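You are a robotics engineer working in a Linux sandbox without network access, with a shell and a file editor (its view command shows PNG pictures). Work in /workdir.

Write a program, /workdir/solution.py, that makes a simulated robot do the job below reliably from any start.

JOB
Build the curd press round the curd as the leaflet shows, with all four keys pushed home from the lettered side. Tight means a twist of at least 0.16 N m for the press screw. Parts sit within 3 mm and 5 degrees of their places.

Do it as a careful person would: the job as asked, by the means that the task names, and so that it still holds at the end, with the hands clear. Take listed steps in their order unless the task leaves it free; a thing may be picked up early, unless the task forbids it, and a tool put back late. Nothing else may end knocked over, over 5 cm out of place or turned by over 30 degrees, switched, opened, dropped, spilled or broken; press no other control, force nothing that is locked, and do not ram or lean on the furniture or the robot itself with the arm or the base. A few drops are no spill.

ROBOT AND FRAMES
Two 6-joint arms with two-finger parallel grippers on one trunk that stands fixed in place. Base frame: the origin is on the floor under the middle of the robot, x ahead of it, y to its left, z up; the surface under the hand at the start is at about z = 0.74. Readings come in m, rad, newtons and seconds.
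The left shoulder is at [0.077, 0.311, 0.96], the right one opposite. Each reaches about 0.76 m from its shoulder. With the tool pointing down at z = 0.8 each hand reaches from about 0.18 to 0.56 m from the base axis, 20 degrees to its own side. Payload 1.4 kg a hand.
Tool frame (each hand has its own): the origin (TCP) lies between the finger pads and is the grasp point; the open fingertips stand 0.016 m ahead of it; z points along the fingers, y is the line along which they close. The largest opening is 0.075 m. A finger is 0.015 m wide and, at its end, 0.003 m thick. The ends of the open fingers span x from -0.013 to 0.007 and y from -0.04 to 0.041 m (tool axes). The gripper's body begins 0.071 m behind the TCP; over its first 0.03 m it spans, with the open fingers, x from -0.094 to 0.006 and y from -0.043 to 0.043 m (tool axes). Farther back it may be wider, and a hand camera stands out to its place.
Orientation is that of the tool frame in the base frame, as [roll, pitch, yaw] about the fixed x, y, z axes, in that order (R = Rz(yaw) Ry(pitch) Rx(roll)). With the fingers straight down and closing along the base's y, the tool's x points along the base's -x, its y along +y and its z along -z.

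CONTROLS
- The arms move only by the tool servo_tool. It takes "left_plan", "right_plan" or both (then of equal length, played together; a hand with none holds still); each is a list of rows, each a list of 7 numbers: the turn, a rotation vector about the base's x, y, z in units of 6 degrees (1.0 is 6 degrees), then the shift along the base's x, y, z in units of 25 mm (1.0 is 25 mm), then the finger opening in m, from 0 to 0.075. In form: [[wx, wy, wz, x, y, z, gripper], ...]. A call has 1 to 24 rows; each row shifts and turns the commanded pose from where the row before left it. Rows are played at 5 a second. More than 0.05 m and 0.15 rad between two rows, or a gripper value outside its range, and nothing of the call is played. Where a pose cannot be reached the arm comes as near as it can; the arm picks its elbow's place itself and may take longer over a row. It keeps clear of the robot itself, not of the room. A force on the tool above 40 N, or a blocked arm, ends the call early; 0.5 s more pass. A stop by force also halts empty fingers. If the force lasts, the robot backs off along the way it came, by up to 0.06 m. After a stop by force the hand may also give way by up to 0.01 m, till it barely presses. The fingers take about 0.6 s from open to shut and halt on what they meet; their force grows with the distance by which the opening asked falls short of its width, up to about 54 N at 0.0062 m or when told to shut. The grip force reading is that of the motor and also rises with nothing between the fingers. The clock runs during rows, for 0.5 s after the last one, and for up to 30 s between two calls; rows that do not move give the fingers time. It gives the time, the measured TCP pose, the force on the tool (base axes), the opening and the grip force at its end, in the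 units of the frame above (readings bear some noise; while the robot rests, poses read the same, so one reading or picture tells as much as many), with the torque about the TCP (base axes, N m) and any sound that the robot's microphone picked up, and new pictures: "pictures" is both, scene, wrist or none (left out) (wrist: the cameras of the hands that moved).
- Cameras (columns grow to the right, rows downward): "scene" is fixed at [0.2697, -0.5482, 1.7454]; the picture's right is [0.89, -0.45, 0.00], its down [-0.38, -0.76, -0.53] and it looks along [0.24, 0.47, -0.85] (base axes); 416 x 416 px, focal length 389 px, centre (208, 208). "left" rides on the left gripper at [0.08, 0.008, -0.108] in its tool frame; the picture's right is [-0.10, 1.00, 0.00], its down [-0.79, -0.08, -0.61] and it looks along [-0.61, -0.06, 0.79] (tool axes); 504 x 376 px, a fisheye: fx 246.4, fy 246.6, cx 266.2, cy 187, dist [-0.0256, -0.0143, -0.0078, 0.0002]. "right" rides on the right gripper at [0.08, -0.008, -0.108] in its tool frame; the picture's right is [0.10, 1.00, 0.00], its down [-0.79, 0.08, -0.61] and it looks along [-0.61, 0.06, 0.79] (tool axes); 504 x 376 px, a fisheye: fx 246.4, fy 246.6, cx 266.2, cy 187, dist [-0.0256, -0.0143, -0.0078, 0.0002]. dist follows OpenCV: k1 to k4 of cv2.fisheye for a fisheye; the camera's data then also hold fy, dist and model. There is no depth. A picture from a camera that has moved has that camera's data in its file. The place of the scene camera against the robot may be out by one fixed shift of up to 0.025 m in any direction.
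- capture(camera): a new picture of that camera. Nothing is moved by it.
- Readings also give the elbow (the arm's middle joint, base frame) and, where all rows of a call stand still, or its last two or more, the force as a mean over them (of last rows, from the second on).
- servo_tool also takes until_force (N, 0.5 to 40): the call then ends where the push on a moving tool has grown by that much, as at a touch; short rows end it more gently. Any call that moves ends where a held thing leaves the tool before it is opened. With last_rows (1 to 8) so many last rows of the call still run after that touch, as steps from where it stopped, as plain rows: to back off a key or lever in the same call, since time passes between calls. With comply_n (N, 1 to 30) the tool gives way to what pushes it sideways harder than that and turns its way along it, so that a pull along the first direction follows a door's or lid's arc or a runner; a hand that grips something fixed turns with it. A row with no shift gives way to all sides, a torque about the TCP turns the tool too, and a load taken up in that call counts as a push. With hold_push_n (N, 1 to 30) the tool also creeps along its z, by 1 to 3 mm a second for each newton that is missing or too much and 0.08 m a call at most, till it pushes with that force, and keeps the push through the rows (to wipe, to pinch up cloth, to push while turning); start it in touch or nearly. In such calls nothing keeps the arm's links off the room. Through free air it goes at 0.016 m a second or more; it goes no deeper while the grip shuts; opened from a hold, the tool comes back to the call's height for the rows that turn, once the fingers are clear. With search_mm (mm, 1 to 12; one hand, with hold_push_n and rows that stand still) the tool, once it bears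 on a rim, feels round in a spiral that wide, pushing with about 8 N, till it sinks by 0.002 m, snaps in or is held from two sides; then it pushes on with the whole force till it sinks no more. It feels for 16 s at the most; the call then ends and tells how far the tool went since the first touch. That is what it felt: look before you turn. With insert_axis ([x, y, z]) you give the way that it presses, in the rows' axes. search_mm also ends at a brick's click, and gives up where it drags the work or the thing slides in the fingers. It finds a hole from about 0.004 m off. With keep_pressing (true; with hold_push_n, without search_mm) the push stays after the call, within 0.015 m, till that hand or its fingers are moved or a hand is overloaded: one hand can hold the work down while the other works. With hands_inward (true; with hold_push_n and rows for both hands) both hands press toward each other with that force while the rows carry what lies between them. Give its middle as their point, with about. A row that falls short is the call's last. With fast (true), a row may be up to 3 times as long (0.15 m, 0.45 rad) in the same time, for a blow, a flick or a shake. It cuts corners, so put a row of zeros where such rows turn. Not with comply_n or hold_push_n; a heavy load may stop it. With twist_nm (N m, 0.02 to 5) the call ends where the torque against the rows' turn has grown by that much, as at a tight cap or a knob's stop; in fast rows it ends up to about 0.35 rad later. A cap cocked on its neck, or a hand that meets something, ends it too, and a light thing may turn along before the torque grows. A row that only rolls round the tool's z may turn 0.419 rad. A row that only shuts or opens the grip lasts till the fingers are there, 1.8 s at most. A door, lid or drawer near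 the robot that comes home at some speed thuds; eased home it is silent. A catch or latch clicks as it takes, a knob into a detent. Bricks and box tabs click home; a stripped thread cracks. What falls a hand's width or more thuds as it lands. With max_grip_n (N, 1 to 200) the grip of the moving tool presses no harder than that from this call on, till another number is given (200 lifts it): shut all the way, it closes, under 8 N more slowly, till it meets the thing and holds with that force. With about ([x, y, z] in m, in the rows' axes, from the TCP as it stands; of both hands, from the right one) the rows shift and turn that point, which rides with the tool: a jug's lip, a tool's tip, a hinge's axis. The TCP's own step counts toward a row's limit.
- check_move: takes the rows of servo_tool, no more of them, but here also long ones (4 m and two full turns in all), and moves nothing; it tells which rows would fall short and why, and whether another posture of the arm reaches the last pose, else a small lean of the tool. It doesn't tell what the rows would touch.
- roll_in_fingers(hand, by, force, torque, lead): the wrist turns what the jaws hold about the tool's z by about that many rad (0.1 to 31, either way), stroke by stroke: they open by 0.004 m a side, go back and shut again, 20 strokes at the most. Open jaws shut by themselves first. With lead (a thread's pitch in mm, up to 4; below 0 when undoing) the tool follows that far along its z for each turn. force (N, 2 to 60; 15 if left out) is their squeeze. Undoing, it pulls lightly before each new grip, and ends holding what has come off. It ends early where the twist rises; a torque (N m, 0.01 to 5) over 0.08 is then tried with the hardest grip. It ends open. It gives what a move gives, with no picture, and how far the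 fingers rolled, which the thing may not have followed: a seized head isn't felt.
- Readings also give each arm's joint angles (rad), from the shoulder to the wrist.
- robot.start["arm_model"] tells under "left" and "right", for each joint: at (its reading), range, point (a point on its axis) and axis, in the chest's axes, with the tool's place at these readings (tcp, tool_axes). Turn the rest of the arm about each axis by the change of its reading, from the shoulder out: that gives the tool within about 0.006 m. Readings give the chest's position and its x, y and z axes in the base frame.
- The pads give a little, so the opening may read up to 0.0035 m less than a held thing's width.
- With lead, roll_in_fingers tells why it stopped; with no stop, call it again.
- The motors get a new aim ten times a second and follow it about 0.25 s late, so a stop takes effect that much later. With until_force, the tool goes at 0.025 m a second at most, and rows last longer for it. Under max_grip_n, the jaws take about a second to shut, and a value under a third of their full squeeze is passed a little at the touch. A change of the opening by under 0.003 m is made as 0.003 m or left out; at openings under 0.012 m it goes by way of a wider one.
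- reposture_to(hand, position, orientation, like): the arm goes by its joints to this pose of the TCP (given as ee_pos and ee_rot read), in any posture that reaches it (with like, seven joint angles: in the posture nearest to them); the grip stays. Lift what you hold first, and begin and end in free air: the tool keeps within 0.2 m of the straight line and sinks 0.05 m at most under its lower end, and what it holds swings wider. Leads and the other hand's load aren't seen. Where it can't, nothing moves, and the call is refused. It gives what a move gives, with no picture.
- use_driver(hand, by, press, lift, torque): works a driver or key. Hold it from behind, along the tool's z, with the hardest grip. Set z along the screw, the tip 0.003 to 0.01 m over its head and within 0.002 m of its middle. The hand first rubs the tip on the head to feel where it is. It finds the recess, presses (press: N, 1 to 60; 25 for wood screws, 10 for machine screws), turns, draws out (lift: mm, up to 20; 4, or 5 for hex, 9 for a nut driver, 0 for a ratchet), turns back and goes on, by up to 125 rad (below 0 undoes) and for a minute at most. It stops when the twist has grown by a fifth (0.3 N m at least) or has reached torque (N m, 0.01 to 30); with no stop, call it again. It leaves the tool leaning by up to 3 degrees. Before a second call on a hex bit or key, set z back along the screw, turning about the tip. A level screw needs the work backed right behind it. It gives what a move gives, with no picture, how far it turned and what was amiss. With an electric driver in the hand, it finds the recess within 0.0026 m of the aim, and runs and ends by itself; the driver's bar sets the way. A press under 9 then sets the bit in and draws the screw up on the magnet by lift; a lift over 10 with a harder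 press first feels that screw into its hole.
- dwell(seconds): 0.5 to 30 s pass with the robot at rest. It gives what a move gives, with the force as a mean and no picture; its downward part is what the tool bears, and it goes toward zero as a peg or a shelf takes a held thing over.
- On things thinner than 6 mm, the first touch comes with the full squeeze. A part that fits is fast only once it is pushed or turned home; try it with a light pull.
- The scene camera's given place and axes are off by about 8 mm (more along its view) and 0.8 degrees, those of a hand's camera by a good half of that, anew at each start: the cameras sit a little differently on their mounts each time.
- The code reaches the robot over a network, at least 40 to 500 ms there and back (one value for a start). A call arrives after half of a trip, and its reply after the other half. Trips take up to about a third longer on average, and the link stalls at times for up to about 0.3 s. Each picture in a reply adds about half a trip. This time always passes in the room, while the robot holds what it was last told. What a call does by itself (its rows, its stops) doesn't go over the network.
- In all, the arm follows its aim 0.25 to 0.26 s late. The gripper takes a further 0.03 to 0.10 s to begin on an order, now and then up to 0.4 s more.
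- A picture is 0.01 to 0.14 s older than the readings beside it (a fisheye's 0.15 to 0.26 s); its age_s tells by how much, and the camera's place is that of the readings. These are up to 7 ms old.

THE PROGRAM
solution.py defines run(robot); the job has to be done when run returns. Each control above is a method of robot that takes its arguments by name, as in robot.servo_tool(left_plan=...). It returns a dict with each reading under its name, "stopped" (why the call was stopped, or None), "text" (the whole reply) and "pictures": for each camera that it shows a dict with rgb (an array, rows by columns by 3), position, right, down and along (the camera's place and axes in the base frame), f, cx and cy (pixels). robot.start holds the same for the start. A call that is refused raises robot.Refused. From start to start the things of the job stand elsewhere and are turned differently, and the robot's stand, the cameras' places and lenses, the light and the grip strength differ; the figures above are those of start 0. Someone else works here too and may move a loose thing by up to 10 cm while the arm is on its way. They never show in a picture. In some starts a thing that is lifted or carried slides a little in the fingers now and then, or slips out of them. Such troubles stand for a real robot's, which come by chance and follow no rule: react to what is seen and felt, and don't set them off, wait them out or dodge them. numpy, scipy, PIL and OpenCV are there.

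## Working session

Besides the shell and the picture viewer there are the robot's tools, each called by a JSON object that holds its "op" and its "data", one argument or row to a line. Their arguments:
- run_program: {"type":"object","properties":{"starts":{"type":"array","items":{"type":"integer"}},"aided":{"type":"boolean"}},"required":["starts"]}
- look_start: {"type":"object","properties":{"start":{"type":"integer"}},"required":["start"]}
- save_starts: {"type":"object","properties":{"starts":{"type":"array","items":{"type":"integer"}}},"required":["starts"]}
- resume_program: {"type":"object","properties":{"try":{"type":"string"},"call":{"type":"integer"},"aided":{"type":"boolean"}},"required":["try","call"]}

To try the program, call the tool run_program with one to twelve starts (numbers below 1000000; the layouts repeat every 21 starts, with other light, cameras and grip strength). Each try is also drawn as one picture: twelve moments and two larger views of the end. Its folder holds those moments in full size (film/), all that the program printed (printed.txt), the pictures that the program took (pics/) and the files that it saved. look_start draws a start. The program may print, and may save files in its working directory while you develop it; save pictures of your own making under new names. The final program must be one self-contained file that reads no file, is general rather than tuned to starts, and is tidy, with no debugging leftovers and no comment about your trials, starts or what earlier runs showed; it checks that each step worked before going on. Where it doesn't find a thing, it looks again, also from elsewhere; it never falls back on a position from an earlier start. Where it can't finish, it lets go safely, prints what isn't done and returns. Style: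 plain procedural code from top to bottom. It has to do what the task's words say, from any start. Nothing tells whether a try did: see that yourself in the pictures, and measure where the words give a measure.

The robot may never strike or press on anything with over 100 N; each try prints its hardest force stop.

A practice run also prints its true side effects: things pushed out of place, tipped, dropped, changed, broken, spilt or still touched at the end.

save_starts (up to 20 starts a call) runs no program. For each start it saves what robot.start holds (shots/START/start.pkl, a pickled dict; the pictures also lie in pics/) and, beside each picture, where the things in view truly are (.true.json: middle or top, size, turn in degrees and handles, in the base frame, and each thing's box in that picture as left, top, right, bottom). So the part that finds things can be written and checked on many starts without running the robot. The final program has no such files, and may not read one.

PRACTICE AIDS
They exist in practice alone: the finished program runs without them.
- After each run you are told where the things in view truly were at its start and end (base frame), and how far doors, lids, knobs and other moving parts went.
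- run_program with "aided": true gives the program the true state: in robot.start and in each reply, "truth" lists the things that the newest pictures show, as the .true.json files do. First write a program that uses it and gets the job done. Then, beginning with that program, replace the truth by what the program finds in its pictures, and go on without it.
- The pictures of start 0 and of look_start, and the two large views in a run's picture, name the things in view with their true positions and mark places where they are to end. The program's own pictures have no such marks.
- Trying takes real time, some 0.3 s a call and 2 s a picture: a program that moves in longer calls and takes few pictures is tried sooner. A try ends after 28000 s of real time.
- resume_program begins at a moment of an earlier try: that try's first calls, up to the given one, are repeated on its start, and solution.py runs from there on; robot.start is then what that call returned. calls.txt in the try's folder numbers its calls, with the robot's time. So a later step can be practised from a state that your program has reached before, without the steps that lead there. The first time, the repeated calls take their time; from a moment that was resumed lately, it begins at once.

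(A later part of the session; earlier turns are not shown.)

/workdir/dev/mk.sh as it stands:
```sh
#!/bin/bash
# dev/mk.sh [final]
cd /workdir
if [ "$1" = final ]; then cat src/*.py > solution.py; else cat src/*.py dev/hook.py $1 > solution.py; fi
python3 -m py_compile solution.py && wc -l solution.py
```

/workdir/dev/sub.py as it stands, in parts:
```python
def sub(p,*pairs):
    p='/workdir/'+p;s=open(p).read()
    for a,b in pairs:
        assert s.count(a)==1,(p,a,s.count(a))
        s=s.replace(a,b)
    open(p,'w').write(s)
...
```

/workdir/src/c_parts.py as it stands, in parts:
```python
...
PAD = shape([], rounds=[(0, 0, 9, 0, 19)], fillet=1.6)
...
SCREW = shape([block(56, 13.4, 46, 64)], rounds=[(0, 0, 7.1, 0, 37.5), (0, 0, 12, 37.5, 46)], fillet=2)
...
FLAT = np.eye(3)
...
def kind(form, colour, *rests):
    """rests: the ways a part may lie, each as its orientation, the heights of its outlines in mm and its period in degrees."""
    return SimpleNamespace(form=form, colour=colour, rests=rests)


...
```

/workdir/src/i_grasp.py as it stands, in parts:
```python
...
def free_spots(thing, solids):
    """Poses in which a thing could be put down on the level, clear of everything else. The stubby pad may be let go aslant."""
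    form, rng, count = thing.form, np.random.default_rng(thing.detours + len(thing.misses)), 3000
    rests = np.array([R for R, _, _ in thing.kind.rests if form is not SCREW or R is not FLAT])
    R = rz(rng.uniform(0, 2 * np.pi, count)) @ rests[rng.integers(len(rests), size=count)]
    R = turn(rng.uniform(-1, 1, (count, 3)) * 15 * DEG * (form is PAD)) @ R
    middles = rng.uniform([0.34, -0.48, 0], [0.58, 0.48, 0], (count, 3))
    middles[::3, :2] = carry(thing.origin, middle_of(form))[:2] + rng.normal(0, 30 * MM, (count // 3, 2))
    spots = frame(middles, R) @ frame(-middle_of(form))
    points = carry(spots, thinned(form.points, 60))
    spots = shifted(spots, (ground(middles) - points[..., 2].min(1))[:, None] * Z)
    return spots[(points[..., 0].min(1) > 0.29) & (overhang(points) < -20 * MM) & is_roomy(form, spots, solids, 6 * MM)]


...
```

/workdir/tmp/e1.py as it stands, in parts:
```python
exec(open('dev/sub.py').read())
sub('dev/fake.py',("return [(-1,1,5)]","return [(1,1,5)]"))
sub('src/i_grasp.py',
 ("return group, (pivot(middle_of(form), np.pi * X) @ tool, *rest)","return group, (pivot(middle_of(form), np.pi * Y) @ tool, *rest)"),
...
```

```bash
cd /workdir; cat > tmp/e2.py <<'E'
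exec(open('dev/sub.py').read())
sub('src/i_grasp.py',
 ('''    """Poses in which a thing could be put down on the level, clear of everything else. The stubby pad may be let go aslant."""
''','''    """Poses in which a thing could be put down on the level, clear of everything else.

    Only the stubby pad and parts that have fallen over may be put down otherwise than they usually lie; the pad may be let go aslant.
    """
'''),
 ('''    rests = np.array([R for R, _, _ in thing.kind.rests if form is not SCREW or R is not FLAT])
''','''    rests = np.array([R for R, _, _ in thing.kind.rests])
    if form is SCREW or (form is not PAD and thing.origin[2, :3] @ rests[0, 2] > 0.9):
        rests = rests[:1]
'''))
E
python3 tmp/e2.py; dev/mk.sh; (ONLY='side board,upright,end board' timeout 570 python3 dev/fake.py 18 17 2 4 > tmp/o1.txt 2>&1 &  WHAT='upright' BOX='[.33,-.45],[.55,-.1]' timeout 550 python3 dev/flat.py 0 1 6 7 > tmp/o2.txt 2>&1; wait); cat tmp/o1.txt tmp/o2.txt
cat > dev/cfg.json <<'E'
{"tries": 12, "steps": {"63": [1,2,3,4,5], "64": [1,2,3,4,5], "65": [1,2,3,4,5], "66": [1,2,10,11], "67": [1,2,3,4,5], "68": [1,2,3,4,5], "70": [1,2,3,4,5], "71": [1,2,3,4,5]}, "drop": [4,5], "drops": {"66": [2,10,11]}}
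E
```

```text
2875 solution.py
18 [460.   0.] 324 siL1.2> siL0.3 siL1.8> siL0.2 enL1.2 enL1.7 upR1.1> upL0.1 upR0.3 | 433s 177c 99p cpu19
17 [430. -15.] 297 siL0.7 siL1.1 w5.1 enL0.4 enL1.2 upR1.4> upL0.1 upR0.7 | 365s 149c 89p cpu11
2 [430. -20.] 300 siL0.8 siL1.2 w5.1 enL0.4 enL1.2 upR1.3> upL0.1 upR0.5 | 359s 148c 89p cpu10
4 [440.   0.] 300 siL0.7 siL1.3 w5.1 enL0.5 enL1.2 upR0.4 upR0.4 | 317s 129c 78p cpu7
0 flat@[ 543. -152.] tilt9 upR7.8> upL2.1 w5.4 flat@[ 491. -259.] tilt0 upR1.7 | 162s cpu10
1 flat@[ 416. -426.] tilt0 upR1.8 flat@[ 371. -434.] tilt0 upR6.5> upR6.5> upR6.9> upR7.3> upR7.7> upR1.9 | 240s cpu21
6 flat@[ 408. -196.] tilt3 upR1.7 w5.0 flat@[ 443. -125.] tilt0 upR7.1> upR1.7 | 150s cpu10
7 flat@[ 440. -373.] tilt0 upR1.7 flat@[ 423. -101.] tilt14 [no hand can take the upright to its place] FAIL | 90s cpu15
```

{"op": "run_program", "data": {
  "starts": [63,64,65,66,67,68,70,71],
  "aided": true
}}

```text
start 63: the program ran to its end; ended at 684 s after 303 calls; force stops 0; side effects: none; picture: runs/032_start63/film.png
truly, at the start (base frame, m): press base middle [0.459, -0.004, 0.762], turned -20.0 degrees; drain plate middle [0.423, 0.424, 0.755], turned -87.0 degrees; curd block middle [0.325, 0.465, 0.77], turned 42.0 degrees; grooved board middle [0.546, 0.411, 0.787], turned -87.0 degrees; end board middle [0.554, 0.256, 0.781], turned -87.0 degrees; press upright middle [0.484, -0.261, 0.763], turned 99.0 degrees; grooved board middle [0.491, 0.408, 0.787], turned -87.0 degrees; end board middle [0.5, 0.253, 0.781], turned -87.0 degrees; press upright middle [0.433, -0.254, 0.763], turned 99.0 degrees; long key middle [0.368, -0.167, 0.758], turned -97.0 degrees; long key middle [0.362, -0.217, 0.758], turned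 -97.0 degrees; short key middle [0.333, -0.263, 0.758], turned -97.0 degrees; short key middle [0.327, -0.313, 0.758], turned -97.0 degrees; press follower middle [0.406, 0.301, 0.765], turned -87.0 degrees; thrust pad middle [0.352, 0.25, 0.759], turned -32.0 degrees; press beam middle [0.552, -0.352, 0.761], turned 68.0 degrees
truly, at the end (base frame, m): press base middle [0.425, -0.004, 0.762], turned -16.0 degrees; curd block middle [0.424, -0.004, 0.813], turned -15.0 degrees; grooved board middle [0.414, -0.04, 0.81], turned -16.0 degrees; press upright middle [0.484, -0.261, 0.763], turned 99.0 degrees; grooved board middle [0.569, 0.252, 0.787], turned -81.0 degrees; end board middle [0.531, 0.248, 0.781], turned -82.0 degrees; press upright middle [0.433, -0.254, 0.763], turned 99.0 degrees; long key middle [0.368, -0.167, 0.758], turned -97.0 degrees; long key middle [0.362, -0.217, 0.758], turned -97.0 degrees; short key middle [0.333, -0.263, 0.758], turned -97.0 degrees; short key middle [0.327, -0.313, 0.758], turned -97.0 degrees; press follower middle [0.431, 0.301, 0.765], turned -82.0 degrees; press beam middle [0.552, -0.352, 0.761], turned 68.0 degrees; press screw middle [0.42, -0.415, 0.762], turned 20.0 degrees; mould parts board middle [0.463, 0.343, 0.752], turned -82.0 degrees; frame parts board middle [0.425, -0.29, 0.755], turned -97.0 degrees
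[301] The press is not finished: the side board could not be put in its place. Not in place: side board, end board, end board, follower, pad, long key, long key, short key, short key, upright, upright, beam, screw. The screw is not tight.
ba34 pl50 cu49 si214 si282 calls 303 t 684 real 1596

start 64: the program ran to its end; ended at 1007 s after 441 calls; force stops 0; side effects: none; picture: runs/032_start64/film.png
truly, at the start (base frame, m): press base middle [0.503, 0.082, 0.762], turned 44.0 degrees; drain plate middle [0.468, 0.47, 0.755], turned -90.0 degrees; curd block middle [0.345, 0.388, 0.77], turned 3.0 degrees; grooved board middle [0.59, 0.45, 0.787], turned -90.0 degrees; end board middle [0.59, 0.295, 0.781], turned -90.0 degrees; press upright middle [0.531, -0.231, 0.763], turned 89.0 degrees; grooved board middle [0.535, 0.45, 0.787], turned -90.0 degrees; end board middle [0.535, 0.295, 0.781], turned -90.0 degrees; press upright middle [0.48, -0.22, 0.763], turned 89.0 degrees; long key middle [0.425, -0.126, 0.758], turned -103.0 degrees; long key middle [0.414, -0.175, 0.758], turned -103.0 degrees; short key middle [0.38, -0.219, 0.758], turned -103.0 degrees; short key middle [0.369, -0.267, 0.758], turned -103.0 degrees; press follower middle [0.423, 0.271, 0.765], turned 3.0 degrees; thrust pad middle [0.642, 0.296, 0.749], turned 61.0 degrees; press beam middle [0.579, -0.279, 0.761], turned -103.0 degrees
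truly, at the end (base frame, m): press base middle [0.42, -0.011, 0.762], turned -15.0 degrees; drain plate middle [0.42, -0.012, 0.787], turned 165.0 degrees; curd block middle [0.42, -0.01, 0.813], turned -14.0 degrees; grooved board middle [0.54, 0.418, 0.799], turned -71.0 degrees; end board middle [0.588, 0.293, 0.781], turned -90.0 degrees; press upright middle [0.531, -0.231, 0.763], turned 89.0 degrees; grooved board middle [0.54, 0.367, 0.792], turned -75.0 degrees; end board middle [0.531, 0.293, 0.781], turned -90.0 degrees; press upright middle [0.48, -0.22, 0.763], turned 89.0 degrees; long key middle [0.425, -0.126, 0.758], turned -103.0 degrees; long key middle [0.414, -0.175, 0.758], turned -103.0 degrees; short key middle [0.38, -0.219, 0.758], turned -103.0 degrees; short key middle [0.369, -0.267, 0.758], turned -103.0 degrees; press follower middle [0.421, 0.27, 0.765], turned 2.0 degrees; thrust pad middle [0.642, 0.296, 0.749], turned 61.0 degrees; press beam middle [0.579, -0.279, 0.761], turned -103.0 degrees
[439] The press is not finished: dev stop. Not in place: side board, side board, end board, end board, follower, pad, long key, long key, short key, short key, upright, upright, beam, screw. The screw is not tight.
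ba33 pl43 cu45 GAVEUP si314 GAVEUP si524 calls 441 t 1006 real 2343

start 65: the program ran to its end; ended at 707 s after 333 calls; force stops 0; side effects: none; picture: runs/032_start65/film.png
truly, at the start (base frame, m): press base middle [0.47, -0.054, 0.762], turned 27.0 degrees; drain plate middle [0.49, 0.343, 0.755], turned -95.0 degrees; curd block middle [0.366, 0.372, 0.77], turned 23.0 degrees; grooved board middle [0.61, 0.312, 0.787], turned -95.0 degrees; end board middle [0.596, 0.157, 0.781], turned -95.0 degrees; press upright middle [0.556, -0.371, 0.763], turned 98.0 degrees; grooved board middle [0.555, 0.317, 0.787], turned -95.0 degrees; end board middle [0.541, 0.162, 0.781], turned -95.0 degrees; press upright middle [0.504, -0.363, 0.763], turned 98.0 degrees; long key middle [0.443, -0.273, 0.758], turned -99.0 degrees; long key middle [0.435, -0.323, 0.758], turned -99.0 degrees; short key middle [0.404, -0.368, 0.758], turned -99.0 degrees; short key middle [0.396, -0.418, 0.758], turned -99.0 degrees; press follower middle [0.4, 0.127, 0.765], turned -25.0 degrees; thrust pad middle [0.634, 0.106, 0.749], turned 20.0 degrees; press beam middle [0.606, -0.416, 0.761], turned -99.0 degrees
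truly, at the end (base frame, m): press base middle [0.421, -0.018, 0.762], turned -14.0 degrees; drain plate middle [0.42, -0.018, 0.787], turned -15.0 degrees; curd block middle [0.421, -0.018, 0.813], turned -13.0 degrees; grooved board middle [0.43, 0.019, 0.81], turned -14.0 degrees; end board middle [0.597, 0.155, 0.781], turned -96.0 degrees; press upright middle [0.556, -0.371, 0.763], turned 98.0 degrees; grooved board middle [0.411, -0.054, 0.81], turned 166.0 degrees; end board middle [0.543, 0.161, 0.781], turned -96.0 degrees; press upright middle [0.504, -0.363, 0.763], turned 98.0 degrees; long key middle [0.443, -0.273, 0.758], turned -99.0 degrees; long key middle [0.435, -0.323, 0.758], turned -99.0 degrees; short key middle [0.404, -0.368, 0.758], turned -99.0 degrees; short key middle [0.396, -0.418, 0.758], turned -99.0 degrees; press follower middle [0.4, 0.128, 0.765], turned -26.0 degrees; thrust pad middle [0.634, 0.106, 0.749], turned 20.0 degrees; press beam middle [0.606, -0.416, 0.761], turned -99.0 degrees
[331] The press is not finished: dev stop. Not in place: end board, end board, follower, pad, long key, long key, short key, short key, upright, upright, beam, screw. The screw is not tight.
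ba34 pl43 cu31 si452 si84 calls 333 t 707 real 1681

start 66: the program ran to its end; ended at 400 s after 217 calls; force stops 0; side effects: none; picture: runs/032_start66/film.png
truly, at the start (base frame, m): press base middle [0.533, 0.044, 0.762], turned 18.0 degrees; drain plate middle [0.468, 0.42, 0.755], turned -90.0 degrees; curd block middle [0.328, 0.397, 0.767], turned -85.0 degrees; grooved board middle [0.59, 0.4, 0.787], turned -90.0 degrees; end board middle [0.59, 0.245, 0.781], turned -90.0 degrees; press upright middle [0.551, -0.288, 0.763], turned 90.0 degrees; grooved board middle [0.535, 0.4, 0.787], turned -90.0 degrees; end board middle [0.535, 0.245, 0.781], turned -90.0 degrees; press upright middle [0.5, -0.282, 0.763], turned 90.0 degrees; long key middle [0.435, -0.194, 0.758], turned -97.0 degrees; long key middle [0.429, -0.243, 0.758], turned -97.0 degrees; short key middle [0.4, -0.29, 0.758], turned -97.0 degrees; short key middle [0.394, -0.34, 0.758], turned -97.0 degrees; press follower middle [0.451, 0.193, 0.765], turned 180.0 degrees; thrust pad middle [0.65, 0.291, 0.749], turned -91.0 degrees; press beam middle [0.603, -0.331, 0.761], turned -97.0 degrees
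truly, at the end (base frame, m): press base middle [0.421, 0.016, 0.762], turned -20.0 degrees; drain plate middle [0.422, 0.016, 0.787], turned 160.0 degrees; curd block middle [0.328, 0.397, 0.767], turned -85.0 degrees; grooved board middle [0.59, 0.4, 0.787], turned -90.0 degrees; end board middle [0.59, 0.245, 0.781], turned -90.0 degrees; press upright middle [0.328, 0.051, 0.841], turned -20.0 degrees; grooved board middle [0.535, 0.4, 0.787], turned -90.0 degrees; end board middle [0.535, 0.245, 0.781], turned -90.0 degrees; press upright middle [0.516, -0.018, 0.841], turned 160.0 degrees; long key middle [0.435, -0.194, 0.758], turned -97.0 degrees; long key middle [0.385, -0.252, 0.754], turned -118.0 degrees; short key middle [0.4, -0.29, 0.758], turned -97.0 degrees; short key middle [0.393, -0.34, 0.758], turned -97.0 degrees; press follower middle [0.451, 0.193, 0.765], turned -180.0 degrees; thrust pad middle [0.65, 0.291, 0.749], turned -91.0 degrees; press beam middle [0.603, -0.331, 0.761], turned -97.0 degrees
[214] The press is not finished: dev stop. Not in place: side board, side board, end board, end board, curd, follower, pad, long key, long key, short key, short key, beam, screw. The screw is not tight.
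ba38 pl102 up115 up88 calls 217 t 400 real 988

start 67: the program ran to its end; ended at 1449 s after 503 calls; force stops 0; side effects: none; picture: runs/032_start67/film.png
truly, at the start (base frame, m): press base middle [0.512, -0.022, 0.762], turned -85.0 degrees; drain plate middle [0.469, 0.373, 0.755], turned 4.0 degrees; curd block middle [0.361, 0.361, 0.77], turned -95.0 degrees; grooved board middle [0.61, 0.352, 0.787], turned -89.0 degrees; end board middle [0.613, 0.197, 0.781], turned -89.0 degrees; press upright middle [0.546, -0.303, 0.763], turned 96.0 degrees; grooved board middle [0.555, 0.351, 0.787], turned -89.0 degrees; end board middle [0.558, 0.196, 0.781], turned -89.0 degrees; press upright middle [0.494, -0.301, 0.763], turned 96.0 degrees; long key middle [0.422, -0.219, 0.758], turned -92.0 degrees; long key middle [0.42, -0.269, 0.758], turned -92.0 degrees; short key middle [0.395, -0.318, 0.758], turned -92.0 degrees; short key middle [0.393, -0.368, 0.758], turned -92.0 degrees; press follower middle [0.492, 0.213, 0.765], turned -66.0 degrees; thrust pad middle [0.398, 0.168, 0.759], turned -49.0 degrees; press beam middle [0.601, -0.341, 0.761], turned -92.0 degrees
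truly, at the end (base frame, m): press base middle [0.416, 0.027, 0.762], turned -15.0 degrees; drain plate middle [0.417, 0.027, 0.787], turned -15.0 degrees; curd block middle [0.417, 0.026, 0.813], turned -14.0 degrees; grooved board middle [0.582, 0.258, 0.795], turned -110.0 degrees; end board middle [0.615, 0.197, 0.781], turned -89.0 degrees; press upright middle [0.546, -0.303, 0.763], turned 96.0 degrees; grooved board middle [0.471, 0.06, 0.818], turned -19.0 degrees; end board middle [0.556, 0.194, 0.781], turned -89.0 degrees; press upright middle [0.494, -0.301, 0.763], turned 96.0 degrees; long key middle [0.422, -0.219, 0.758], turned -92.0 degrees; long key middle [0.42, -0.269, 0.758], turned -92.0 degrees; short key middle [0.395, -0.318, 0.758], turned -92.0 degrees; short key middle [0.393, -0.368, 0.758], turned -92.0 degrees; press follower middle [0.492, 0.213, 0.765], turned -66.0 degrees; thrust pad middle [0.399, 0.168, 0.759], turned -50.0 degrees; press beam middle [0.601, -0.341, 0.761], turned -92.0 degrees
[501] The press is not finished: dev stop. Not in place: side board, side board, end board, end board, follower, pad, long key, long key, short key, short key, upright, upright, beam, screw. The screw is not tight.
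ba42 pl75 cu48 GAVEUP si487 GAVEUP si731 calls 503 t 1449 real 3099

start 68: the program ran to its end; ended at 868 s after 390 calls; force stops 0; side effects: none; picture: runs/032_start68/film.png
truly, at the start (base frame, m): press base middle [0.508, -0.048, 0.762], turned 14.0 degrees; drain plate middle [0.477, 0.316, 0.755], turned 73.0 degrees; curd block middle [0.385, 0.333, 0.77], turned -93.0 degrees; grooved board middle [0.592, 0.303, 0.787], turned -93.0 degrees; end board middle [0.584, 0.148, 0.781], turned -93.0 degrees; press upright middle [0.521, -0.325, 0.763], turned 89.0 degrees; grooved board middle [0.537, 0.306, 0.787], turned -93.0 degrees; end board middle [0.529, 0.151, 0.781], turned -93.0 degrees; press upright middle [0.47, -0.317, 0.763], turned 89.0 degrees; long key middle [0.408, -0.227, 0.758], turned -99.0 degrees; long key middle [0.4, -0.276, 0.758], turned -99.0 degrees; short key middle [0.37, -0.322, 0.758], turned -99.0 degrees; short key middle [0.362, -0.372, 0.758], turned -99.0 degrees; press follower middle [0.465, 0.113, 0.765], turned 89.0 degrees; thrust pad middle [0.369, 0.15, 0.759], turned 73.0 degrees; press beam middle [0.601, -0.441, 0.757], turned 81.0 degrees
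truly, at the end (base frame, m): press base middle [0.417, -0.029, 0.762], turned -10.0 degrees; drain plate middle [0.417, -0.029, 0.787], turned -10.0 degrees; curd block middle [0.416, -0.029, 0.813], turned 170.0 degrees; grooved board middle [0.542, 0.132, 0.787], turned -93.0 degrees; end board middle [0.584, 0.148, 0.781], turned -93.0 degrees; press upright middle [0.521, -0.325, 0.763], turned 88.0 degrees; grooved board middle [0.41, -0.065, 0.81], turned 170.0 degrees; end board middle [0.527, 0.149, 0.781], turned -93.0 degrees; press upright middle [0.472, -0.322, 0.763], turned -180.0 degrees; long key middle [0.405, -0.237, 0.758], turned -102.0 degrees; long key middle [0.389, -0.246, 0.756], turned 173.0 degrees; short key middle [0.37, -0.322, 0.758], turned -99.0 degrees; short key middle [0.362, -0.372, 0.758], turned -99.0 degrees; press follower middle [0.465, 0.113, 0.765], turned 89.0 degrees; thrust pad middle [0.369, 0.15, 0.759], turned 73.0 degrees; press beam middle [0.601, -0.441, 0.757], turned 81.0 degrees
[388] The press is not finished: dev stop. Not in place: side board, end board, end board, follower, pad, long key, long key, short key, short key, upright, upright, beam, screw. The screw is not tight.
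ba28 pl74 cu50 si124 GAVEUP si535 calls 390 t 868 real 2080

start 70: the program ran to its end; ended at 1090 s after 478 calls; force stops 0; side effects: none; picture: runs/032_start70/film.png
truly, at the start (base frame, m): press base middle [0.428, 0.044, 0.762], turned 32.0 degrees; drain plate middle [0.407, 0.459, 0.755], turned 25.0 degrees; curd block middle [0.303, 0.488, 0.77], turned 70.0 degrees; grooved board middle [0.542, 0.41, 0.787], turned -92.0 degrees; end board middle [0.536, 0.255, 0.781], turned -92.0 degrees; press upright middle [0.47, -0.233, 0.763], turned 101.0 degrees; grooved board middle [0.487, 0.412, 0.787], turned -92.0 degrees; end board middle [0.481, 0.257, 0.781], turned -92.0 degrees; press upright middle [0.418, -0.231, 0.763], turned 101.0 degrees; long key middle [0.347, -0.149, 0.758], turned -92.0 degrees; long key middle [0.345, -0.199, 0.758], turned -92.0 degrees; short key middle [0.32, -0.248, 0.758], turned -92.0 degrees; short key middle [0.317, -0.298, 0.758], turned -92.0 degrees; press follower middle [0.409, 0.263, 0.765], turned 164.0 degrees; thrust pad middle [0.582, 0.304, 0.749], turned 137.0 degrees; press beam middle [0.526, -0.272, 0.761], turned -92.0 degrees
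truly, at the end (base frame, m): press base middle [0.42, 0.004, 0.762], turned -15.0 degrees; drain plate middle [0.42, 0.004, 0.787], turned -15.0 degrees; curd block middle [0.42, 0.005, 0.813], turned -15.0 degrees; grooved board middle [0.485, 0.332, 0.764], turned -169.0 degrees; end board middle [0.539, 0.264, 0.781], turned -91.0 degrees; press upright middle [0.472, -0.304, 0.763], turned 100.0 degrees; grooved board middle [0.411, -0.032, 0.81], turned 165.0 degrees; end board middle [0.483, 0.23, 0.781], turned -90.0 degrees; press upright middle [0.418, -0.231, 0.763], turned 100.0 degrees; long key middle [0.347, -0.149, 0.758], turned -92.0 degrees; long key middle [0.345, -0.199, 0.758], turned -92.0 degrees; short key middle [0.32, -0.248, 0.758], turned -92.0 degrees; short key middle [0.317, -0.298, 0.758], turned -92.0 degrees; press follower middle [0.411, 0.27, 0.765], turned 165.0 degrees; thrust pad middle [0.582, 0.304, 0.749], turned 137.0 degrees; press beam middle [0.526, -0.272, 0.761], turned -92.0 degrees
[476] The press is not finished: dev stop. Not in place: side board, end board, end board, follower, pad, long key, long key, short key, short key, upright, upright, beam, screw. The screw is not tight.
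ba34 pl42 cu44 si274 GAVEUP si642 calls 478 t 1090 real 2541

start 71: the program ran to its end; ended at 841 s after 351 calls; force stops 0; side effects: none; picture: runs/032_start71/film.png
truly, at the start (base frame, m): press base middle [0.451, -0.022, 0.762], turned -91.0 degrees; drain plate middle [0.416, 0.372, 0.755], turned -87.0 degrees; curd block middle [0.297, 0.419, 0.77], turned -75.0 degrees; grooved board middle [0.539, 0.359, 0.787], turned -87.0 degrees; end board middle [0.547, 0.204, 0.781], turned -87.0 degrees; press upright middle [0.504, -0.299, 0.763], turned 100.0 degrees; grooved board middle [0.484, 0.356, 0.787], turned -87.0 degrees; end board middle [0.492, 0.201, 0.781], turned -87.0 degrees; press upright middle [0.452, -0.3, 0.763], turned 100.0 degrees; long key middle [0.375, -0.223, 0.758], turned -89.0 degrees; long key middle [0.376, -0.273, 0.758], turned -89.0 degrees; short key middle [0.354, -0.324, 0.758], turned -89.0 degrees; short key middle [0.356, -0.374, 0.758], turned -89.0 degrees; press follower middle [0.423, 0.247, 0.765], turned -87.0 degrees; thrust pad middle [0.368, 0.202, 0.759], turned -3.0 degrees; press beam middle [0.562, -0.333, 0.761], turned -89.0 degrees
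truly, at the end (base frame, m): press base middle [0.419, 0.004, 0.762], turned -15.0 degrees; drain plate middle [0.419, 0.004, 0.787], turned 165.0 degrees; curd block middle [0.42, 0.007, 0.813], turned -14.0 degrees; grooved board middle [0.614, 0.294, 0.753], turned -99.0 degrees; end board middle [0.548, 0.186, 0.781], turned -86.0 degrees; press upright middle [0.504, -0.301, 0.763], turned 100.0 degrees; grooved board middle [0.409, -0.032, 0.81], turned -14.0 degrees; end board middle [0.492, 0.201, 0.781], turned -87.0 degrees; press upright middle [0.452, -0.302, 0.763], turned 100.0 degrees; long key middle [0.375, -0.226, 0.758], turned -88.0 degrees; long key middle [0.376, -0.276, 0.758], turned -88.0 degrees; short key middle [0.355, -0.326, 0.758], turned -88.0 degrees; short key middle [0.357, -0.376, 0.758], turned -88.0 degrees; press follower middle [0.423, 0.247, 0.765], turned -87.0 degrees; thrust pad middle [0.368, 0.202, 0.759], turned -3.0 degrees; press beam middle [0.562, -0.335, 0.761], turned -88.0 degrees
[349] The press is not finished: dev stop. Not in place: side board, end board, end board, follower, pad, long key, long key, short key, short key, upright, upright, beam, screw. The screw is not tight.
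ba33 pl53 cu39 si450 GAVEUP si192 calls 351 t 841 real 1970
```

```bash
cd /workdir; for s in 63 64 65 67; do echo "#### $s"; grep -E "PRINT|EXAMINE|STOPPED|FORCED|GAVE|find side|plan side|=====  ?[45]" runs/032_start$s/log.txt | cut -c1-135 | sed 's/PRINT Trying again: //'; done
```

```text
#### 63
  98  177.5 ===== 4 side board
  98  177.5 plan side board left -0.3 direct pt [ 0.  0. 72.] lean 12 skew 0 seat [409. -38. 773.]
 109  194.6 plan side board left -0.01 direct pt [-0.58 -0.14 73.78] lean 12 skew 0 seat [409. -38. 773.]
 111  198.5 FORCED DROP side board 8 of 23
 113  207.5 the side board slipped out of the fingers
 118  220.3 find side board False 0.39 False
 120  225.3 find side board False 0.2 False
 122  230.4 find side board False 0.0 False
 124  235.9 find side board False 0.0 False
 128  248.5 find side board False 0.0 False
 130  253.9 find side board False 0.0 False
 132  259.1 find side board True 0.56 [329. 268. 756.]
 132  259.1 plan side board left -4.01 staging pt [-25.  -7.  37.] lean 37 skew 0 seat [401. 441. 820.]
 145  287.4 the fingers missed the side board
 149  293.3 find side board True 0.61 [561. 255. 779.]
 149  293.3 plan side board left -7.91 staging pt [25. -7. 37.] lean 48 skew 0 seat [503.  86. 810.]
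 152  304.0 the side board is not where it was
 156  310.9 find side board True 0.63 [561. 255. 774.]
 156  310.9 no hand can take the side board to its place
 160  322.4 find side board True 0.65 [554. 431. 787.]
 160  322.4 plan side board left -1.61 direct pt [ 0.  0. 72.] lean 12 skew 6 seat [409. -38. 773.]
 169  338.6 plan side board left -0.26 direct pt [-1.13  0.05 71.04] lean 14 skew 0 seat [409. -38. 773.]
 197  391.6 ===== 5 side board
 197  391.6 plan side board left -0.15 direct pt [ 0.  0. 72.] lean 6 skew 0 seat [428.  35. 773.]
 200  399.7 the side board is not where it was
 204  406.3 find side board True 0.65 [558. 251. 783.]
 204  406.3 plan side board right -4.47 staging pt [25. -7. 37.] lean 59 skew 0 seat [ 378. -409.  820.]
 218  434.6 the right arm is held up
 218  434.6 plan side board left -3.04 staging pt [ 0.  0. 68.] lean 27 skew 24 seat [357. 410. 750.]
 228  462.2 the fingers missed the side board
 232  469.0 find side board False 0.5 False
 234  474.1 find side board True 0.55 [564. 248. 782.]
 234  474.1 plan side board left -4.75 staging pt [ 0. -7. 37.] lean 29 skew 0 seat [621. 189. 810.]
 237  485.2 the left arm is held up
 237  485.2 plan side board left -4.19 staging pt [25.  5. 37.] lean 18 skew 0 seat [437. 413. 820.]
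 240  491.2 the side board is not where it was
 244  497.1 find side board False 0.41 False
 246  502.7 find side board False 0.38 False
 248  509.2 find side board False 0.4 False
 250  515.4 find side board False 0.42 False
 254  527.2 find side board False 0.0 False
 256  531.7 find side board False 0.4 False
 258  536.9 find side board False 0.4 False
 258  536.9 find side board True 0.42 [574. 255. 772.]
 258  536.9 no hand can take the side board to its place
 262  555.2 find side board True 0.72 [561. 251. 775.]
 262  555.2 plan side board left -4.49 staging pt [25. -7. 37.] lean 46 skew 0 seat [388. 426. 820.]
 265  566.0 the side board is not where it was
 269  573.7 find side board False 0.37 False
 271  579.2 find side board True 0.56 [568. 253. 777.]
 271  579.2 no hand can take the side board to its place
 275  592.8 find side board False 0.5 False
 277  598.7 find side board True 0.55 [570. 254. 776.]
 277  598.7 no hand can take the side board to its place
 281  611.4 find side board False 0.39 False
 283  617.2 find side board False 0.49 False
 285  623.3 find side board False 0.53 False
 287  629.2 find side board True 0.56 [570. 255. 777.]
 287  629.2 no hand can take the side board to its place
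 291  645.0 find side board False 0.42 False
 293  650.7 find side board False 0.54 False
 295  656.7 find side board True 0.56 [572. 258. 779.]
 295  656.7 no hand can take the side board to its place
 299  668.9 find side board False 0.53 False
 301  674.1 find side board True 0.59 [572. 259. 777.]
 301  674.1 no hand can take the side board to its place
 301  674.1 PRINT The press is not finished: the side board could not be put in its place. Not in place: side board, end board, end boa
#### 64
 103  163.6 ===== 4 side board
 103  163.6 plan side board left -0.83 direct pt [ 0.  0. 72.] lean 14 skew 6 seat [411. -46. 773.]
 114  179.7 plan side board left -0.01 direct pt [ 0.54 -0.15 74.14] lean 14 skew 0 seat [410. -46. 773.]
 116  183.2 FORCED DROP side board 5 of 14
 117  187.8 the left arm cannot reach far enough
 121  193.3 find side board False 0.0 False
 123  197.7 find side board False 0.28 False
 125  202.6 find side board False 0.28 False
 127  207.8 find side board False 0.31 False
 131  217.7 find side board True 0.55 [ 422. -143.  767.]
 131  217.7 plan side board right -6.85 staging pt [-25.  -7.  37.] lean 11 skew 0 seat [379. 376. 820.]
 144  241.2 the fingers missed the side board
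 148  247.8 find side board False 0.55 False
 150  252.8 find side board False 0.0 False
 152  257.5 find side board False 0.0 False
 154  263.1 find side board False 0.0 False
 158  272.5 find side board False 0.3 False
 160  276.6 find side board False 0.31 False
 162  281.6 find side board False 0.32 False
 162  281.6 find side board False 0.32 False
 162  281.6 the side board is nowhere to be seen
 166  295.9 find side board True 0.64 [ 426. -135.  755.]
 166  295.9 no hand can take the side board to its place
 170  305.4 find side board False 0.31 False
 172  310.1 find side board False 0.0 False
 174  315.7 find side board False 0.0 False
 176  321.0 find side board False 0.0 False
 180  333.1 find side board False 0.52 False
 182  338.1 find side board False 0.51 False
 184  342.7 find side board False 0.51 False
 186  348.8 find side board False 0.49 False
 186  348.8 find side board True 0.49 [ 425. -135.  751.]
 186  348.8 no hand can take the side board to its place
 190  365.4 find side board True 0.72 [ 426. -135.  754.]
 190  365.4 no hand can take the side board to its place
 194  376.2 find side board True 0.6 [ 426. -134.  752.]
 194  376.2 no hand can take the side board to its place
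 198  386.3 find side board True 0.57 [ 426. -136.  753.]
 198  386.3 no hand can take the side board to its place
 202  397.4 find side board True 0.68 [ 427. -134.  754.]
 202  397.4 no hand can take the side board to its place
 206  408.4 find side board True 0.62 [ 427. -134.  753.]
 206  408.4 no hand can take the side board to its place
 210  418.9 find side board False 0.27 False
 212  423.4 find side board False 0.25 False
 214  428.3 find side board False 0.25 False
 216  433.6 find side board False 0.24 False
 220  445.4 find side board False 0.4 False
 222  450.1 find side board False 0.41 False
 224  454.7 find side board False 0.41 False
 226  460.9 find side board False 0.4 False
 226  460.9 find side board True 0.4 [ 425. -136.  757.]
 226  460.9 no hand can take the side board to its place
 230  477.5 find side board True 0.65 [ 426. -135.  753.]
 230  477.5 no hand can take the side board to its place
 230  477.5 GAVE UP the side board could not be put in its place
 230  477.5 ===== 5 side board
 230  477.5 plan side board left -1.11 staging pt [ 0.  0. 68.] lean 25 skew 6 seat [401. 443. 750.]
 241  499.2 plan side board left -0.68 staging pt [-0.3   0.03 68.73] lean 25 skew 0 seat [468. 413. 750.]
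 242  499.2 FORCED DROP side board 4 of 9
 244  505.9 the side board slipped out of the fingers
 248  511.6 find side board False 0.31 False
 250  515.8 find side board False 0.23 False
 252  521.0 find side board False 0.2 False
 254  528.1 find side board False 0.2 False
 258  537.1 find side board False 0.35 False
 260  541.5 find side board False 0.39 False
 262  546.5 find side board False 0.22 False
 262  546.5 find side board False 0.22 False
 262  546.5 the side board is nowhere to be seen
 266  559.5 find side board False 0.28 False
 268  563.8 find side board False 0.24 False
 270  568.3 find side board False 0.23 False
 272  574.6 find side board False 0.22 False
 276  584.5 find side board False 0.0 False
 278  588.5 find side board False 0.0 False
 280  594.1 find side board False 0.0 False
 280  594.1 find side board False 0.22 False
 280  594.1 the side board is nowhere to be seen
 284  607.7 find side board False 0.27 False
 286  612.0 find side board False 0.26 False
 288  616.9 find side board False 0.25 False
 290  623.5 find side board False 0.25 False
 294  633.5 find side board False 0.0 False
 296  637.9 find side board False 0.0 False
 298  642.6 find side board False 0.0 False
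 298  642.6 find side board False 0.25 False
 298  642.6 the side board is nowhere to be seen
 302  656.9 find side board False 0.0 False
 304  660.9 find side board False 0.0 False
 306  665.4 find side board False 0.0 False
 308  671.3 find side board False 0.0 False
 312  681.3 find side board False 0.47 False
 314  685.8 find side board False 0.47 False
 316  690.5 find side board False 0.0 False
 316  690.5 find side board False 0.0 False
 316  690.5 the side board is nowhere to be seen
 320  703.5 find side board False 0.0 False
 322  707.5 find side board False 0.0 False
 324  712.3 find side board False 0.0 False
 326  718.3 find side board False 0.27 False
 330  729.6 find side board False 0.0 False
 332  733.9 find side board False 0.0 False
 334  738.5 find side board False 0.0 False
 334  738.5 find side board False 0.27 False
 334  738.5 the side board is nowhere to be seen
 338  753.0 find side board False 0.0 False
 340  757.1 find side board False 0.0 False
 342  761.5 find side board False 0.0 False
 344  767.2 find side board False 0.0 False
 348  776.9 find side board False 0.0 False
 350  781.1 find side board False 0.0 False
 352  786.3 find side board False 0.0 False
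 352  786.3 find side board False 0.0 False
 352  786.3 the side board is nowhere to be seen
 356  799.0 find side board False 0.25 False
 358  803.2 find side board False 0.0 False
 360  808.0 find side board False 0.25 False
 362  814.5 find side board False 0.25 False
 366  824.1 find side board False 0.0 False
 368  828.2 find side board False 0.0 False
 370  832.9 find side board False 0.0 False
 370  832.9 find side board False 0.25 False
 370  832.9 the side board is nowhere to be seen
 374  845.6 find side board False 0.0 False
 376  849.6 find side board False 0.0 False
 378  854.2 find side board False 0.0 False
 380  859.9 find side board False 0.24 False
 384  869.5 find side board False 0.41 False
 386  874.0 find side board False 0.0 False
 388  879.1 find side board False 0.33 False
 388  879.1 find side board False 0.33 False
 388  879.1 the side board is nowhere to be seen
 392  891.8 find side board False 0.35 False
 394  895.9 find side board False 0.36 False
 396  900.4 find side board False 0.36 False
 398  906.4 find side board False 0.39 False
 402  916.5 find side board False 0.0 False
 404  920.2 find side board False 0.0 False
 406  924.9 find side board False 0.0 False
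 406  924.9 find side board True 0.39 [526. 363. 787.]
 406  924.9 plan side board left -0.16 direct pt [ 0.  0. 72.] lean 7 skew 0 seat [429.  26. 774.]
 417  949.2 the fingers missed the side board
 421  954.7 find side board False 0.33 False
 423  958.6 find side board False 0.35 False
 425  963.5 find side board False 0.39 False
 427  969.7 find side board False 0.39 False
 431  979.4 find side board False 0.0 False
 433  983.3 find side board False 0.0 False
 435  987.8 find side board False 0.0 False
 435  987.8 find side board True 0.39 [527. 364. 787.]
 435  987.8 plan side board left -0.9 direct pt [25.  0. 72.] lean 6 skew 0 seat [429.  26. 774.]
 437  998.8 the side board lies otherwise than was thought
 437  998.8 plan side board left -0.49 direct pt [ 0.  0. 72.] lean 11 skew 0 seat [429.  26. 774.]
 439 1001.0 the side board lies otherwise than was thought
 439 1001.0 GAVE UP the side board could not be put in its place
 439 1001.0 PRINT The press is not finished: dev stop. Not in place: side board, side board, end board, end board, follower, pad, long 
#### 65
 100  162.7 ===== 4 side board
 100  162.7 plan side board left -0.34 direct pt [ 0.  0. 72.] lean 12 skew 0 seat [410. -61. 773.]
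 110  176.3 plan side board left -0.08 direct pt [ 0.25  0.02 71.87] lean 12 skew 0 seat [410. -61. 773.]
 112  179.9 FORCED DROP side board 2 of 21
 114  187.9 the side board slipped out of the fingers
 119  200.2 find side board False 0.0 False
 121  204.5 find side board False 0.0 False
 123  209.5 find side board False 0.0 False
 125  214.8 find side board False 0.0 False
 129  227.6 find side board False 0.0 False
 131  232.3 find side board False 0.0 False
 133  236.8 find side board False 0.0 False
 135  242.1 find side board False 0.26 False
 135  242.1 find side board False 0.26 False
 135  242.1 the side board is nowhere to be seen
 139  255.9 find side board False 0.31 False
 141  260.9 find side board False 0.17 False
 143  265.8 find side board False 0.0 False
 145  271.2 find side board False 0.12 False
 149  284.0 find side board False 0.0 False
 151  288.5 find side board False 0.0 False
 153  293.4 find side board False 0.0 False
 155  299.1 find side board False 0.0 False
 155  299.1 find side board False 0.12 False
 155  299.1 the side board is nowhere to be seen
 159  313.6 find side board False 0.0 False
 161  318.2 find side board False 0.0 False
 163  323.1 find side board False 0.0 False
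 165  328.8 find side board False 0.0 False
 169  340.7 find side board False 0.0 False
 171  345.6 find side board False 0.0 False
 173  350.7 find side board False 0.0 False
 175  356.5 find side board False 0.0 False
 175  356.5 find side board False 0.0 False
 175  356.5 the side board is nowhere to be seen
 179  370.8 find side board False 0.0 False
 181  375.9 find side board False 0.0 False
 183  381.0 find side board False 0.0 False
 185  387.1 find side board False 0.0 False
 189  400.6 find side board False 0.0 False
 191  406.0 find side board False 0.0 False
 193  410.7 find side board False 0.0 False
 195  416.5 find side board False 0.0 False
 195  416.5 find side board False 0.0 False
 195  416.5 the side board is nowhere to be seen
 199  432.8 find side board False 0.0 False
 201  437.4 find side board False 0.0 False
 203  442.0 find side board False 0.0 False
 205  447.8 find side board False 0.0 False
 209  459.4 find side board False 0.0 False
 211  464.8 find side board False 0.0 False
 213  469.2 find side board False 0.0 False
 215  475.2 find side board False 0.0 False
 215  475.2 find side board False 0.0 False
 215  475.2 the side board is nowhere to be seen
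 219  489.6 find side board False 0.32 False
 221  494.8 find side board False 0.0 False
 223  499.8 find side board False 0.0 False
 225  505.8 find side board False 0.14 False
 229  519.6 find side board False 0.0 False
 231  525.0 find side board True 0.56 [523. 316. 766.]
 231  525.0 plan side board left -3.55 staging pt [-25.  -7.  37.] lean 17 skew 0 seat [539. 365. 820.]
 244  549.5 plan side board left -1.75 staging pt [-25.46  -5.08  36.95] lean 18 skew 0 seat [514. 385. 820.]
 252  565.9 plan side board left -0.72 direct pt [ 0.  0. 72.] lean 60 skew 0 seat [410. -62. 773.]
 263  582.7 plan side board left -0.22 direct pt [-0.47  0.15 72.6 ] lean 60 skew 0 seat [410. -61. 773.]
 282  615.1 ===== 5 side board
 282  615.1 plan side board left -1.1 direct pt [ 0.  0. 70.] lean 14 skew 12 seat [430.  11. 773.]
 293  631.8 plan side board left -0.13 direct pt [ 0.65  0.14 70.8 ] lean 12 skew 0 seat [430.  11. 773.]
 294  631.8 FORCED DROP side board 0 of 22
 296  640.4 the side board slipped out of the fingers
 300  647.1 find side board True 0.55 [585. 306. 770.]
 300  647.1 plan side board left -3.94 direct pt [25.  0. 72.] lean 65 skew 24 seat [430.  11. 773.]
 312  667.5 plan side board left -0.04 direct pt [22.69  1.06 69.95] lean 67 skew 0 seat [430.  11. 773.]
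 331  699.4 PRINT The press is not finished: dev stop. Not in place: end board, end board, follower, pad, long key, long key, short key
#### 67
 110  216.6 ===== 4 side board
 110  216.6 plan side board left -0.67 direct pt [ 0.  0. 72.] lean 6 skew 0 seat [410. -12. 773.]
 122  237.1 plan side board left -0.21 direct pt [-0.17 -0.02 74.41] lean 6 skew 0 seat [410. -12. 773.]
 124  241.6 FORCED DROP side board 12 of 20
 126  250.6 the side board slipped out of the fingers
 132  267.6 find side board False 0.4 False
 134  272.9 find side board False 0.21 False
 136  278.9 find side board False 0.37 False
 138  285.2 find side board False 0.29 False
 142  299.3 find side board False 0.0 False
 144  304.9 find side board False 0.0 False
 146  310.4 find side board False 0.0 False
 148  317.1 find side board False 0.0 False
 148  317.1 find side board False 0.35 False
 148  317.1 the side board is nowhere to be seen
 152  334.5 find side board False 0.31 False
 154  340.1 find side board False 0.19 False
 156  345.6 find side board False 0.2 False
 158  351.9 find side board False 0.19 False
 162  366.8 find side board False 0.0 False
 164  372.1 find side board False 0.0 False
 166  377.6 find side board False 0.0 False
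 168  384.5 find side board False 0.0 False
 168  384.5 find side board False 0.19 False
 168  384.5 the side board is nowhere to be seen
 172  401.4 find side board False 0.39 False
 174  407.0 find side board False 0.34 False
 176  412.8 find side board False 0.29 False
 178  419.8 find side board False 0.29 False
 182  433.0 find side board False 0.0 False
 184  438.7 find side board False 0.0 False
 186  444.4 find side board False 0.0 False
 188  450.9 find side board False 0.0 False
 188  450.9 find side board False 0.3 False
 188  450.9 the side board is nowhere to be seen
 192  467.9 find side board False 0.41 False
 194  473.7 find side board False 0.52 False
 196  479.4 find side board False 0.54 False
 198  486.1 find side board True 0.58 [ 425. -231.  753.]
 198  486.1 no hand can take the side board to its place
 202  499.9 find side board False 0.43 False
 204  506.2 find side board False 0.44 False
 206  511.7 find side board False 0.47 False
 208  518.6 find side board False 0.53 False
 212  529.9 find side board False 0.41 False
 214  534.7 find side board False 0.42 False
 216  540.8 find side board False 0.41 False
 216  540.8 find side board True 0.53 [ 426. -231.  747.]
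 216  540.8 no hand can take the side board to its place
 220  557.6 find side board True 0.58 [ 428. -229.  756.]
 220  557.6 no hand can take the side board to its place
 224  568.6 find side board False 0.33 False
 226  574.6 find side board False 0.26 False
 228  580.8 find side board False 0.2 False
 230  588.0 find side board False 0.2 False
 234  601.0 find side board False 0.36 False
 236  606.2 find side board False 0.42 False
 238  611.9 find side board False 0.44 False
 238  611.9 find side board True 0.44 [ 425. -225.  755.]
 238  611.9 plan side board right -6.14 staging pt [-25.  -5.  37.] lean 18 skew 0 seat [449. -84. 810.]
 242  627.4 the side board lies otherwise than was thought
 242  627.4 no hand can take the side board to its place
 246  636.7 find side board True 0.59 [ 431. -228.  758.]
 246  636.7 no hand can take the side board to its place
 250  647.8 find side board False 0.51 False
 252  653.3 find side board False 0.53 False
 254  658.8 find side board False 0.54 False
 256  665.6 find side board False 0.55 False
 260  676.8 find side board False 0.39 False
 262  681.5 find side board False 0.4 False
 264  687.2 find side board False 0.4 False
 264  687.2 find side board True 0.55 [ 426. -230.  749.]
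 264  687.2 no hand can take the side board to its place
 268  704.0 find side board True 0.6 [ 429. -229.  758.]
 268  704.0 no hand can take the side board to its place
 268  704.0 GAVE UP the side board could not be put in its place
 268  704.0 ===== 5 side board
 268  704.0 plan side board left -1.34 direct pt [ 0.  0. 72.] lean 14 skew 12 seat [429.  61. 774.]
 278  727.2 plan side board left -0.0 direct pt [-1.01  0.07 75.16] lean 14 skew 0 seat [429.  61. 774.]
 279  727.2 FORCED DROP side board 7 of 23
 281  737.1 the side board slipped out of the fingers
 285  743.1 find side board False 0.0 False
 287  748.9 find side board False 0.0 False
 289  754.3 find side board False 0.26 False
 291  761.1 find side board False 0.0 False
 295  773.5 find side board False 0.45 False
 297  779.2 find side board False 0.42 False
 299  784.5 find side board False 0.33 False
 301  791.5 find side board False 0.21 False
 301  791.5 find side board False 0.21 False
 301  791.5 the side board is nowhere to be seen
 305  808.4 find side board False 0.27 False
 307  813.9 find side board False 0.32 False
 309  819.4 find side board False 0.0 False
 311  826.1 find side board False 0.0 False
 315  838.8 find side board False 0.47 False
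 317  844.1 find side board False 0.4 False
 319  849.8 find side board False 0.36 False
 321  856.7 find side board False 0.25 False
 321  856.7 find side board False 0.25 False
 321  856.7 the side board is nowhere to be seen
 325  873.2 find side board False 0.0 False
 327  878.0 find side board False 0.0 False
 329  883.5 find side board False 0.0 False
 331  889.9 find side board False 0.0 False
 335  904.9 find side board False 0.48 False
 337  910.4 find side board False 0.43 False
 339  916.0 find side board False 0.27 False
 341  922.3 find side board False 0.27 False
 341  922.3 find side board False 0.27 False
 341  922.3 the side board is nowhere to be seen
 345  939.4 find side board False 0.3 False
 347  944.8 find side board False 0.07 False
 349  950.5 find side board False 0.07 False
 351  956.6 find side board False 0.07 False
 355  969.9 find side board False 0.4 False
 357  975.5 find side board False 0.36 False
 359  981.2 find side board False 0.22 False
 361  987.6 find side board False 0.0 False
 361  987.6 find side board False 0.07 False
 361  987.6 the side board is nowhere to be seen
 365 1003.5 find side board False 0.0 False
 367 1008.6 find side board False 0.0 False
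 369 1013.6 find side board False 0.0 False
 371 1019.6 find side board False 0.0 False
 375 1032.4 find side board False 0.33 False
 377 1037.5 find side board False 0.19 False
 379 1043.4 find side board False 0.18 False
 381 1049.5 find side board False 0.17 False
 381 1049.5 find side board False 0.17 False
 381 1049.5 the side board is nowhere to be seen
 385 1066.6 find side board False 0.35 False
 387 1072.1 find side board False 0.0 False
 389 1077.5 find side board False 0.0 False
 391 1083.8 find side board False 0.0 False
 395 1097.0 find side board False 0.3 False
 397 1102.5 find side board False 0.31 False
 399 1107.7 find side board False 0.0 False
 401 1114.0 find side board False 0.0 False
 401 1114.0 find side board False 0.0 False
 401 1114.0 the side board is nowhere to be seen
 405 1131.0 find side board False 0.33 False
 407 1136.4 find side board False 0.27 False
 409 1142.2 find side board False 0.0 False
 411 1148.5 find side board False 0.0 False
 415 1162.5 find side board False 0.0 False
 417 1168.0 find side board False 0.0 False
 419 1173.7 find side board False 0.0 False
 421 1180.6 find side board False 0.0 False
 421 1180.6 find side board False 0.0 False
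 421 1180.6 the side board is nowhere to be seen
 425 1197.7 find side board False 0.43 False
 427 1203.1 find side board False 0.34 False
 429 1208.6 find side board False 0.0 False
 431 1215.1 find side board False 0.0 False
 435 1228.9 find side board False 0.0 False
 437 1234.7 find side board False 0.0 False
 439 1240.5 find side board False 0.0 False
 441 1246.6 find side board False 0.0 False
 441 1246.6 find side board False 0.0 False
 441 1246.6 the side board is nowhere to be seen
 445 1263.0 find side board False 0.0 False
 447 1267.9 find side board False 0.0 False
 449 1273.3 find side board False 0.0 False
 451 1279.3 find side board False 0.0 False
 455 1290.6 find side board False 0.37 False
 457 1296.4 find side board False 0.26 False
 459 1302.1 find side board False 0.27 False
 461 1309.0 find side board False 0.19 False
 461 1309.0 find side board False 0.19 False
 461 1309.0 the side board is nowhere to be seen
 465 1326.0 find side board False 0.0 False
 467 1331.7 find side board False 0.0 False
 469 1336.9 find side board False 0.0 False
 471 1342.8 find side board False 0.0 False
 475 1355.7 find side board False 0.0 False
 477 1361.4 find side board False 0.0 False
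 479 1366.6 find side board False 0.0 False
 481 1372.7 find side board False 0.0 False
 481 1372.7 find side board False 0.0 False
 481 1372.7 the side board is nowhere to be seen
 485 1387.7 find side board False 0.0 False
 487 1392.8 find side board False 0.0 False
 489 1398.0 find side board False 0.0 False
 491 1404.0 find side board False 0.0 False
 495 1418.0 find side board False 0.41 False
 497 1423.2 find side board False 0.41 False
 499 1428.5 find side board False 0.32 False
 501 1435.1 find side board False 0.26 False
 501 1435.1 find side board False 0.26 False
 501 1435.1 the side board is nowhere to be seen
 501 1435.1 GAVE UP the side board could not be put in its place
 501 1435.1 PRINT The press is not finished: dev stop. Not in place: side board, side board, end board, end board, follower, pad, long 
```

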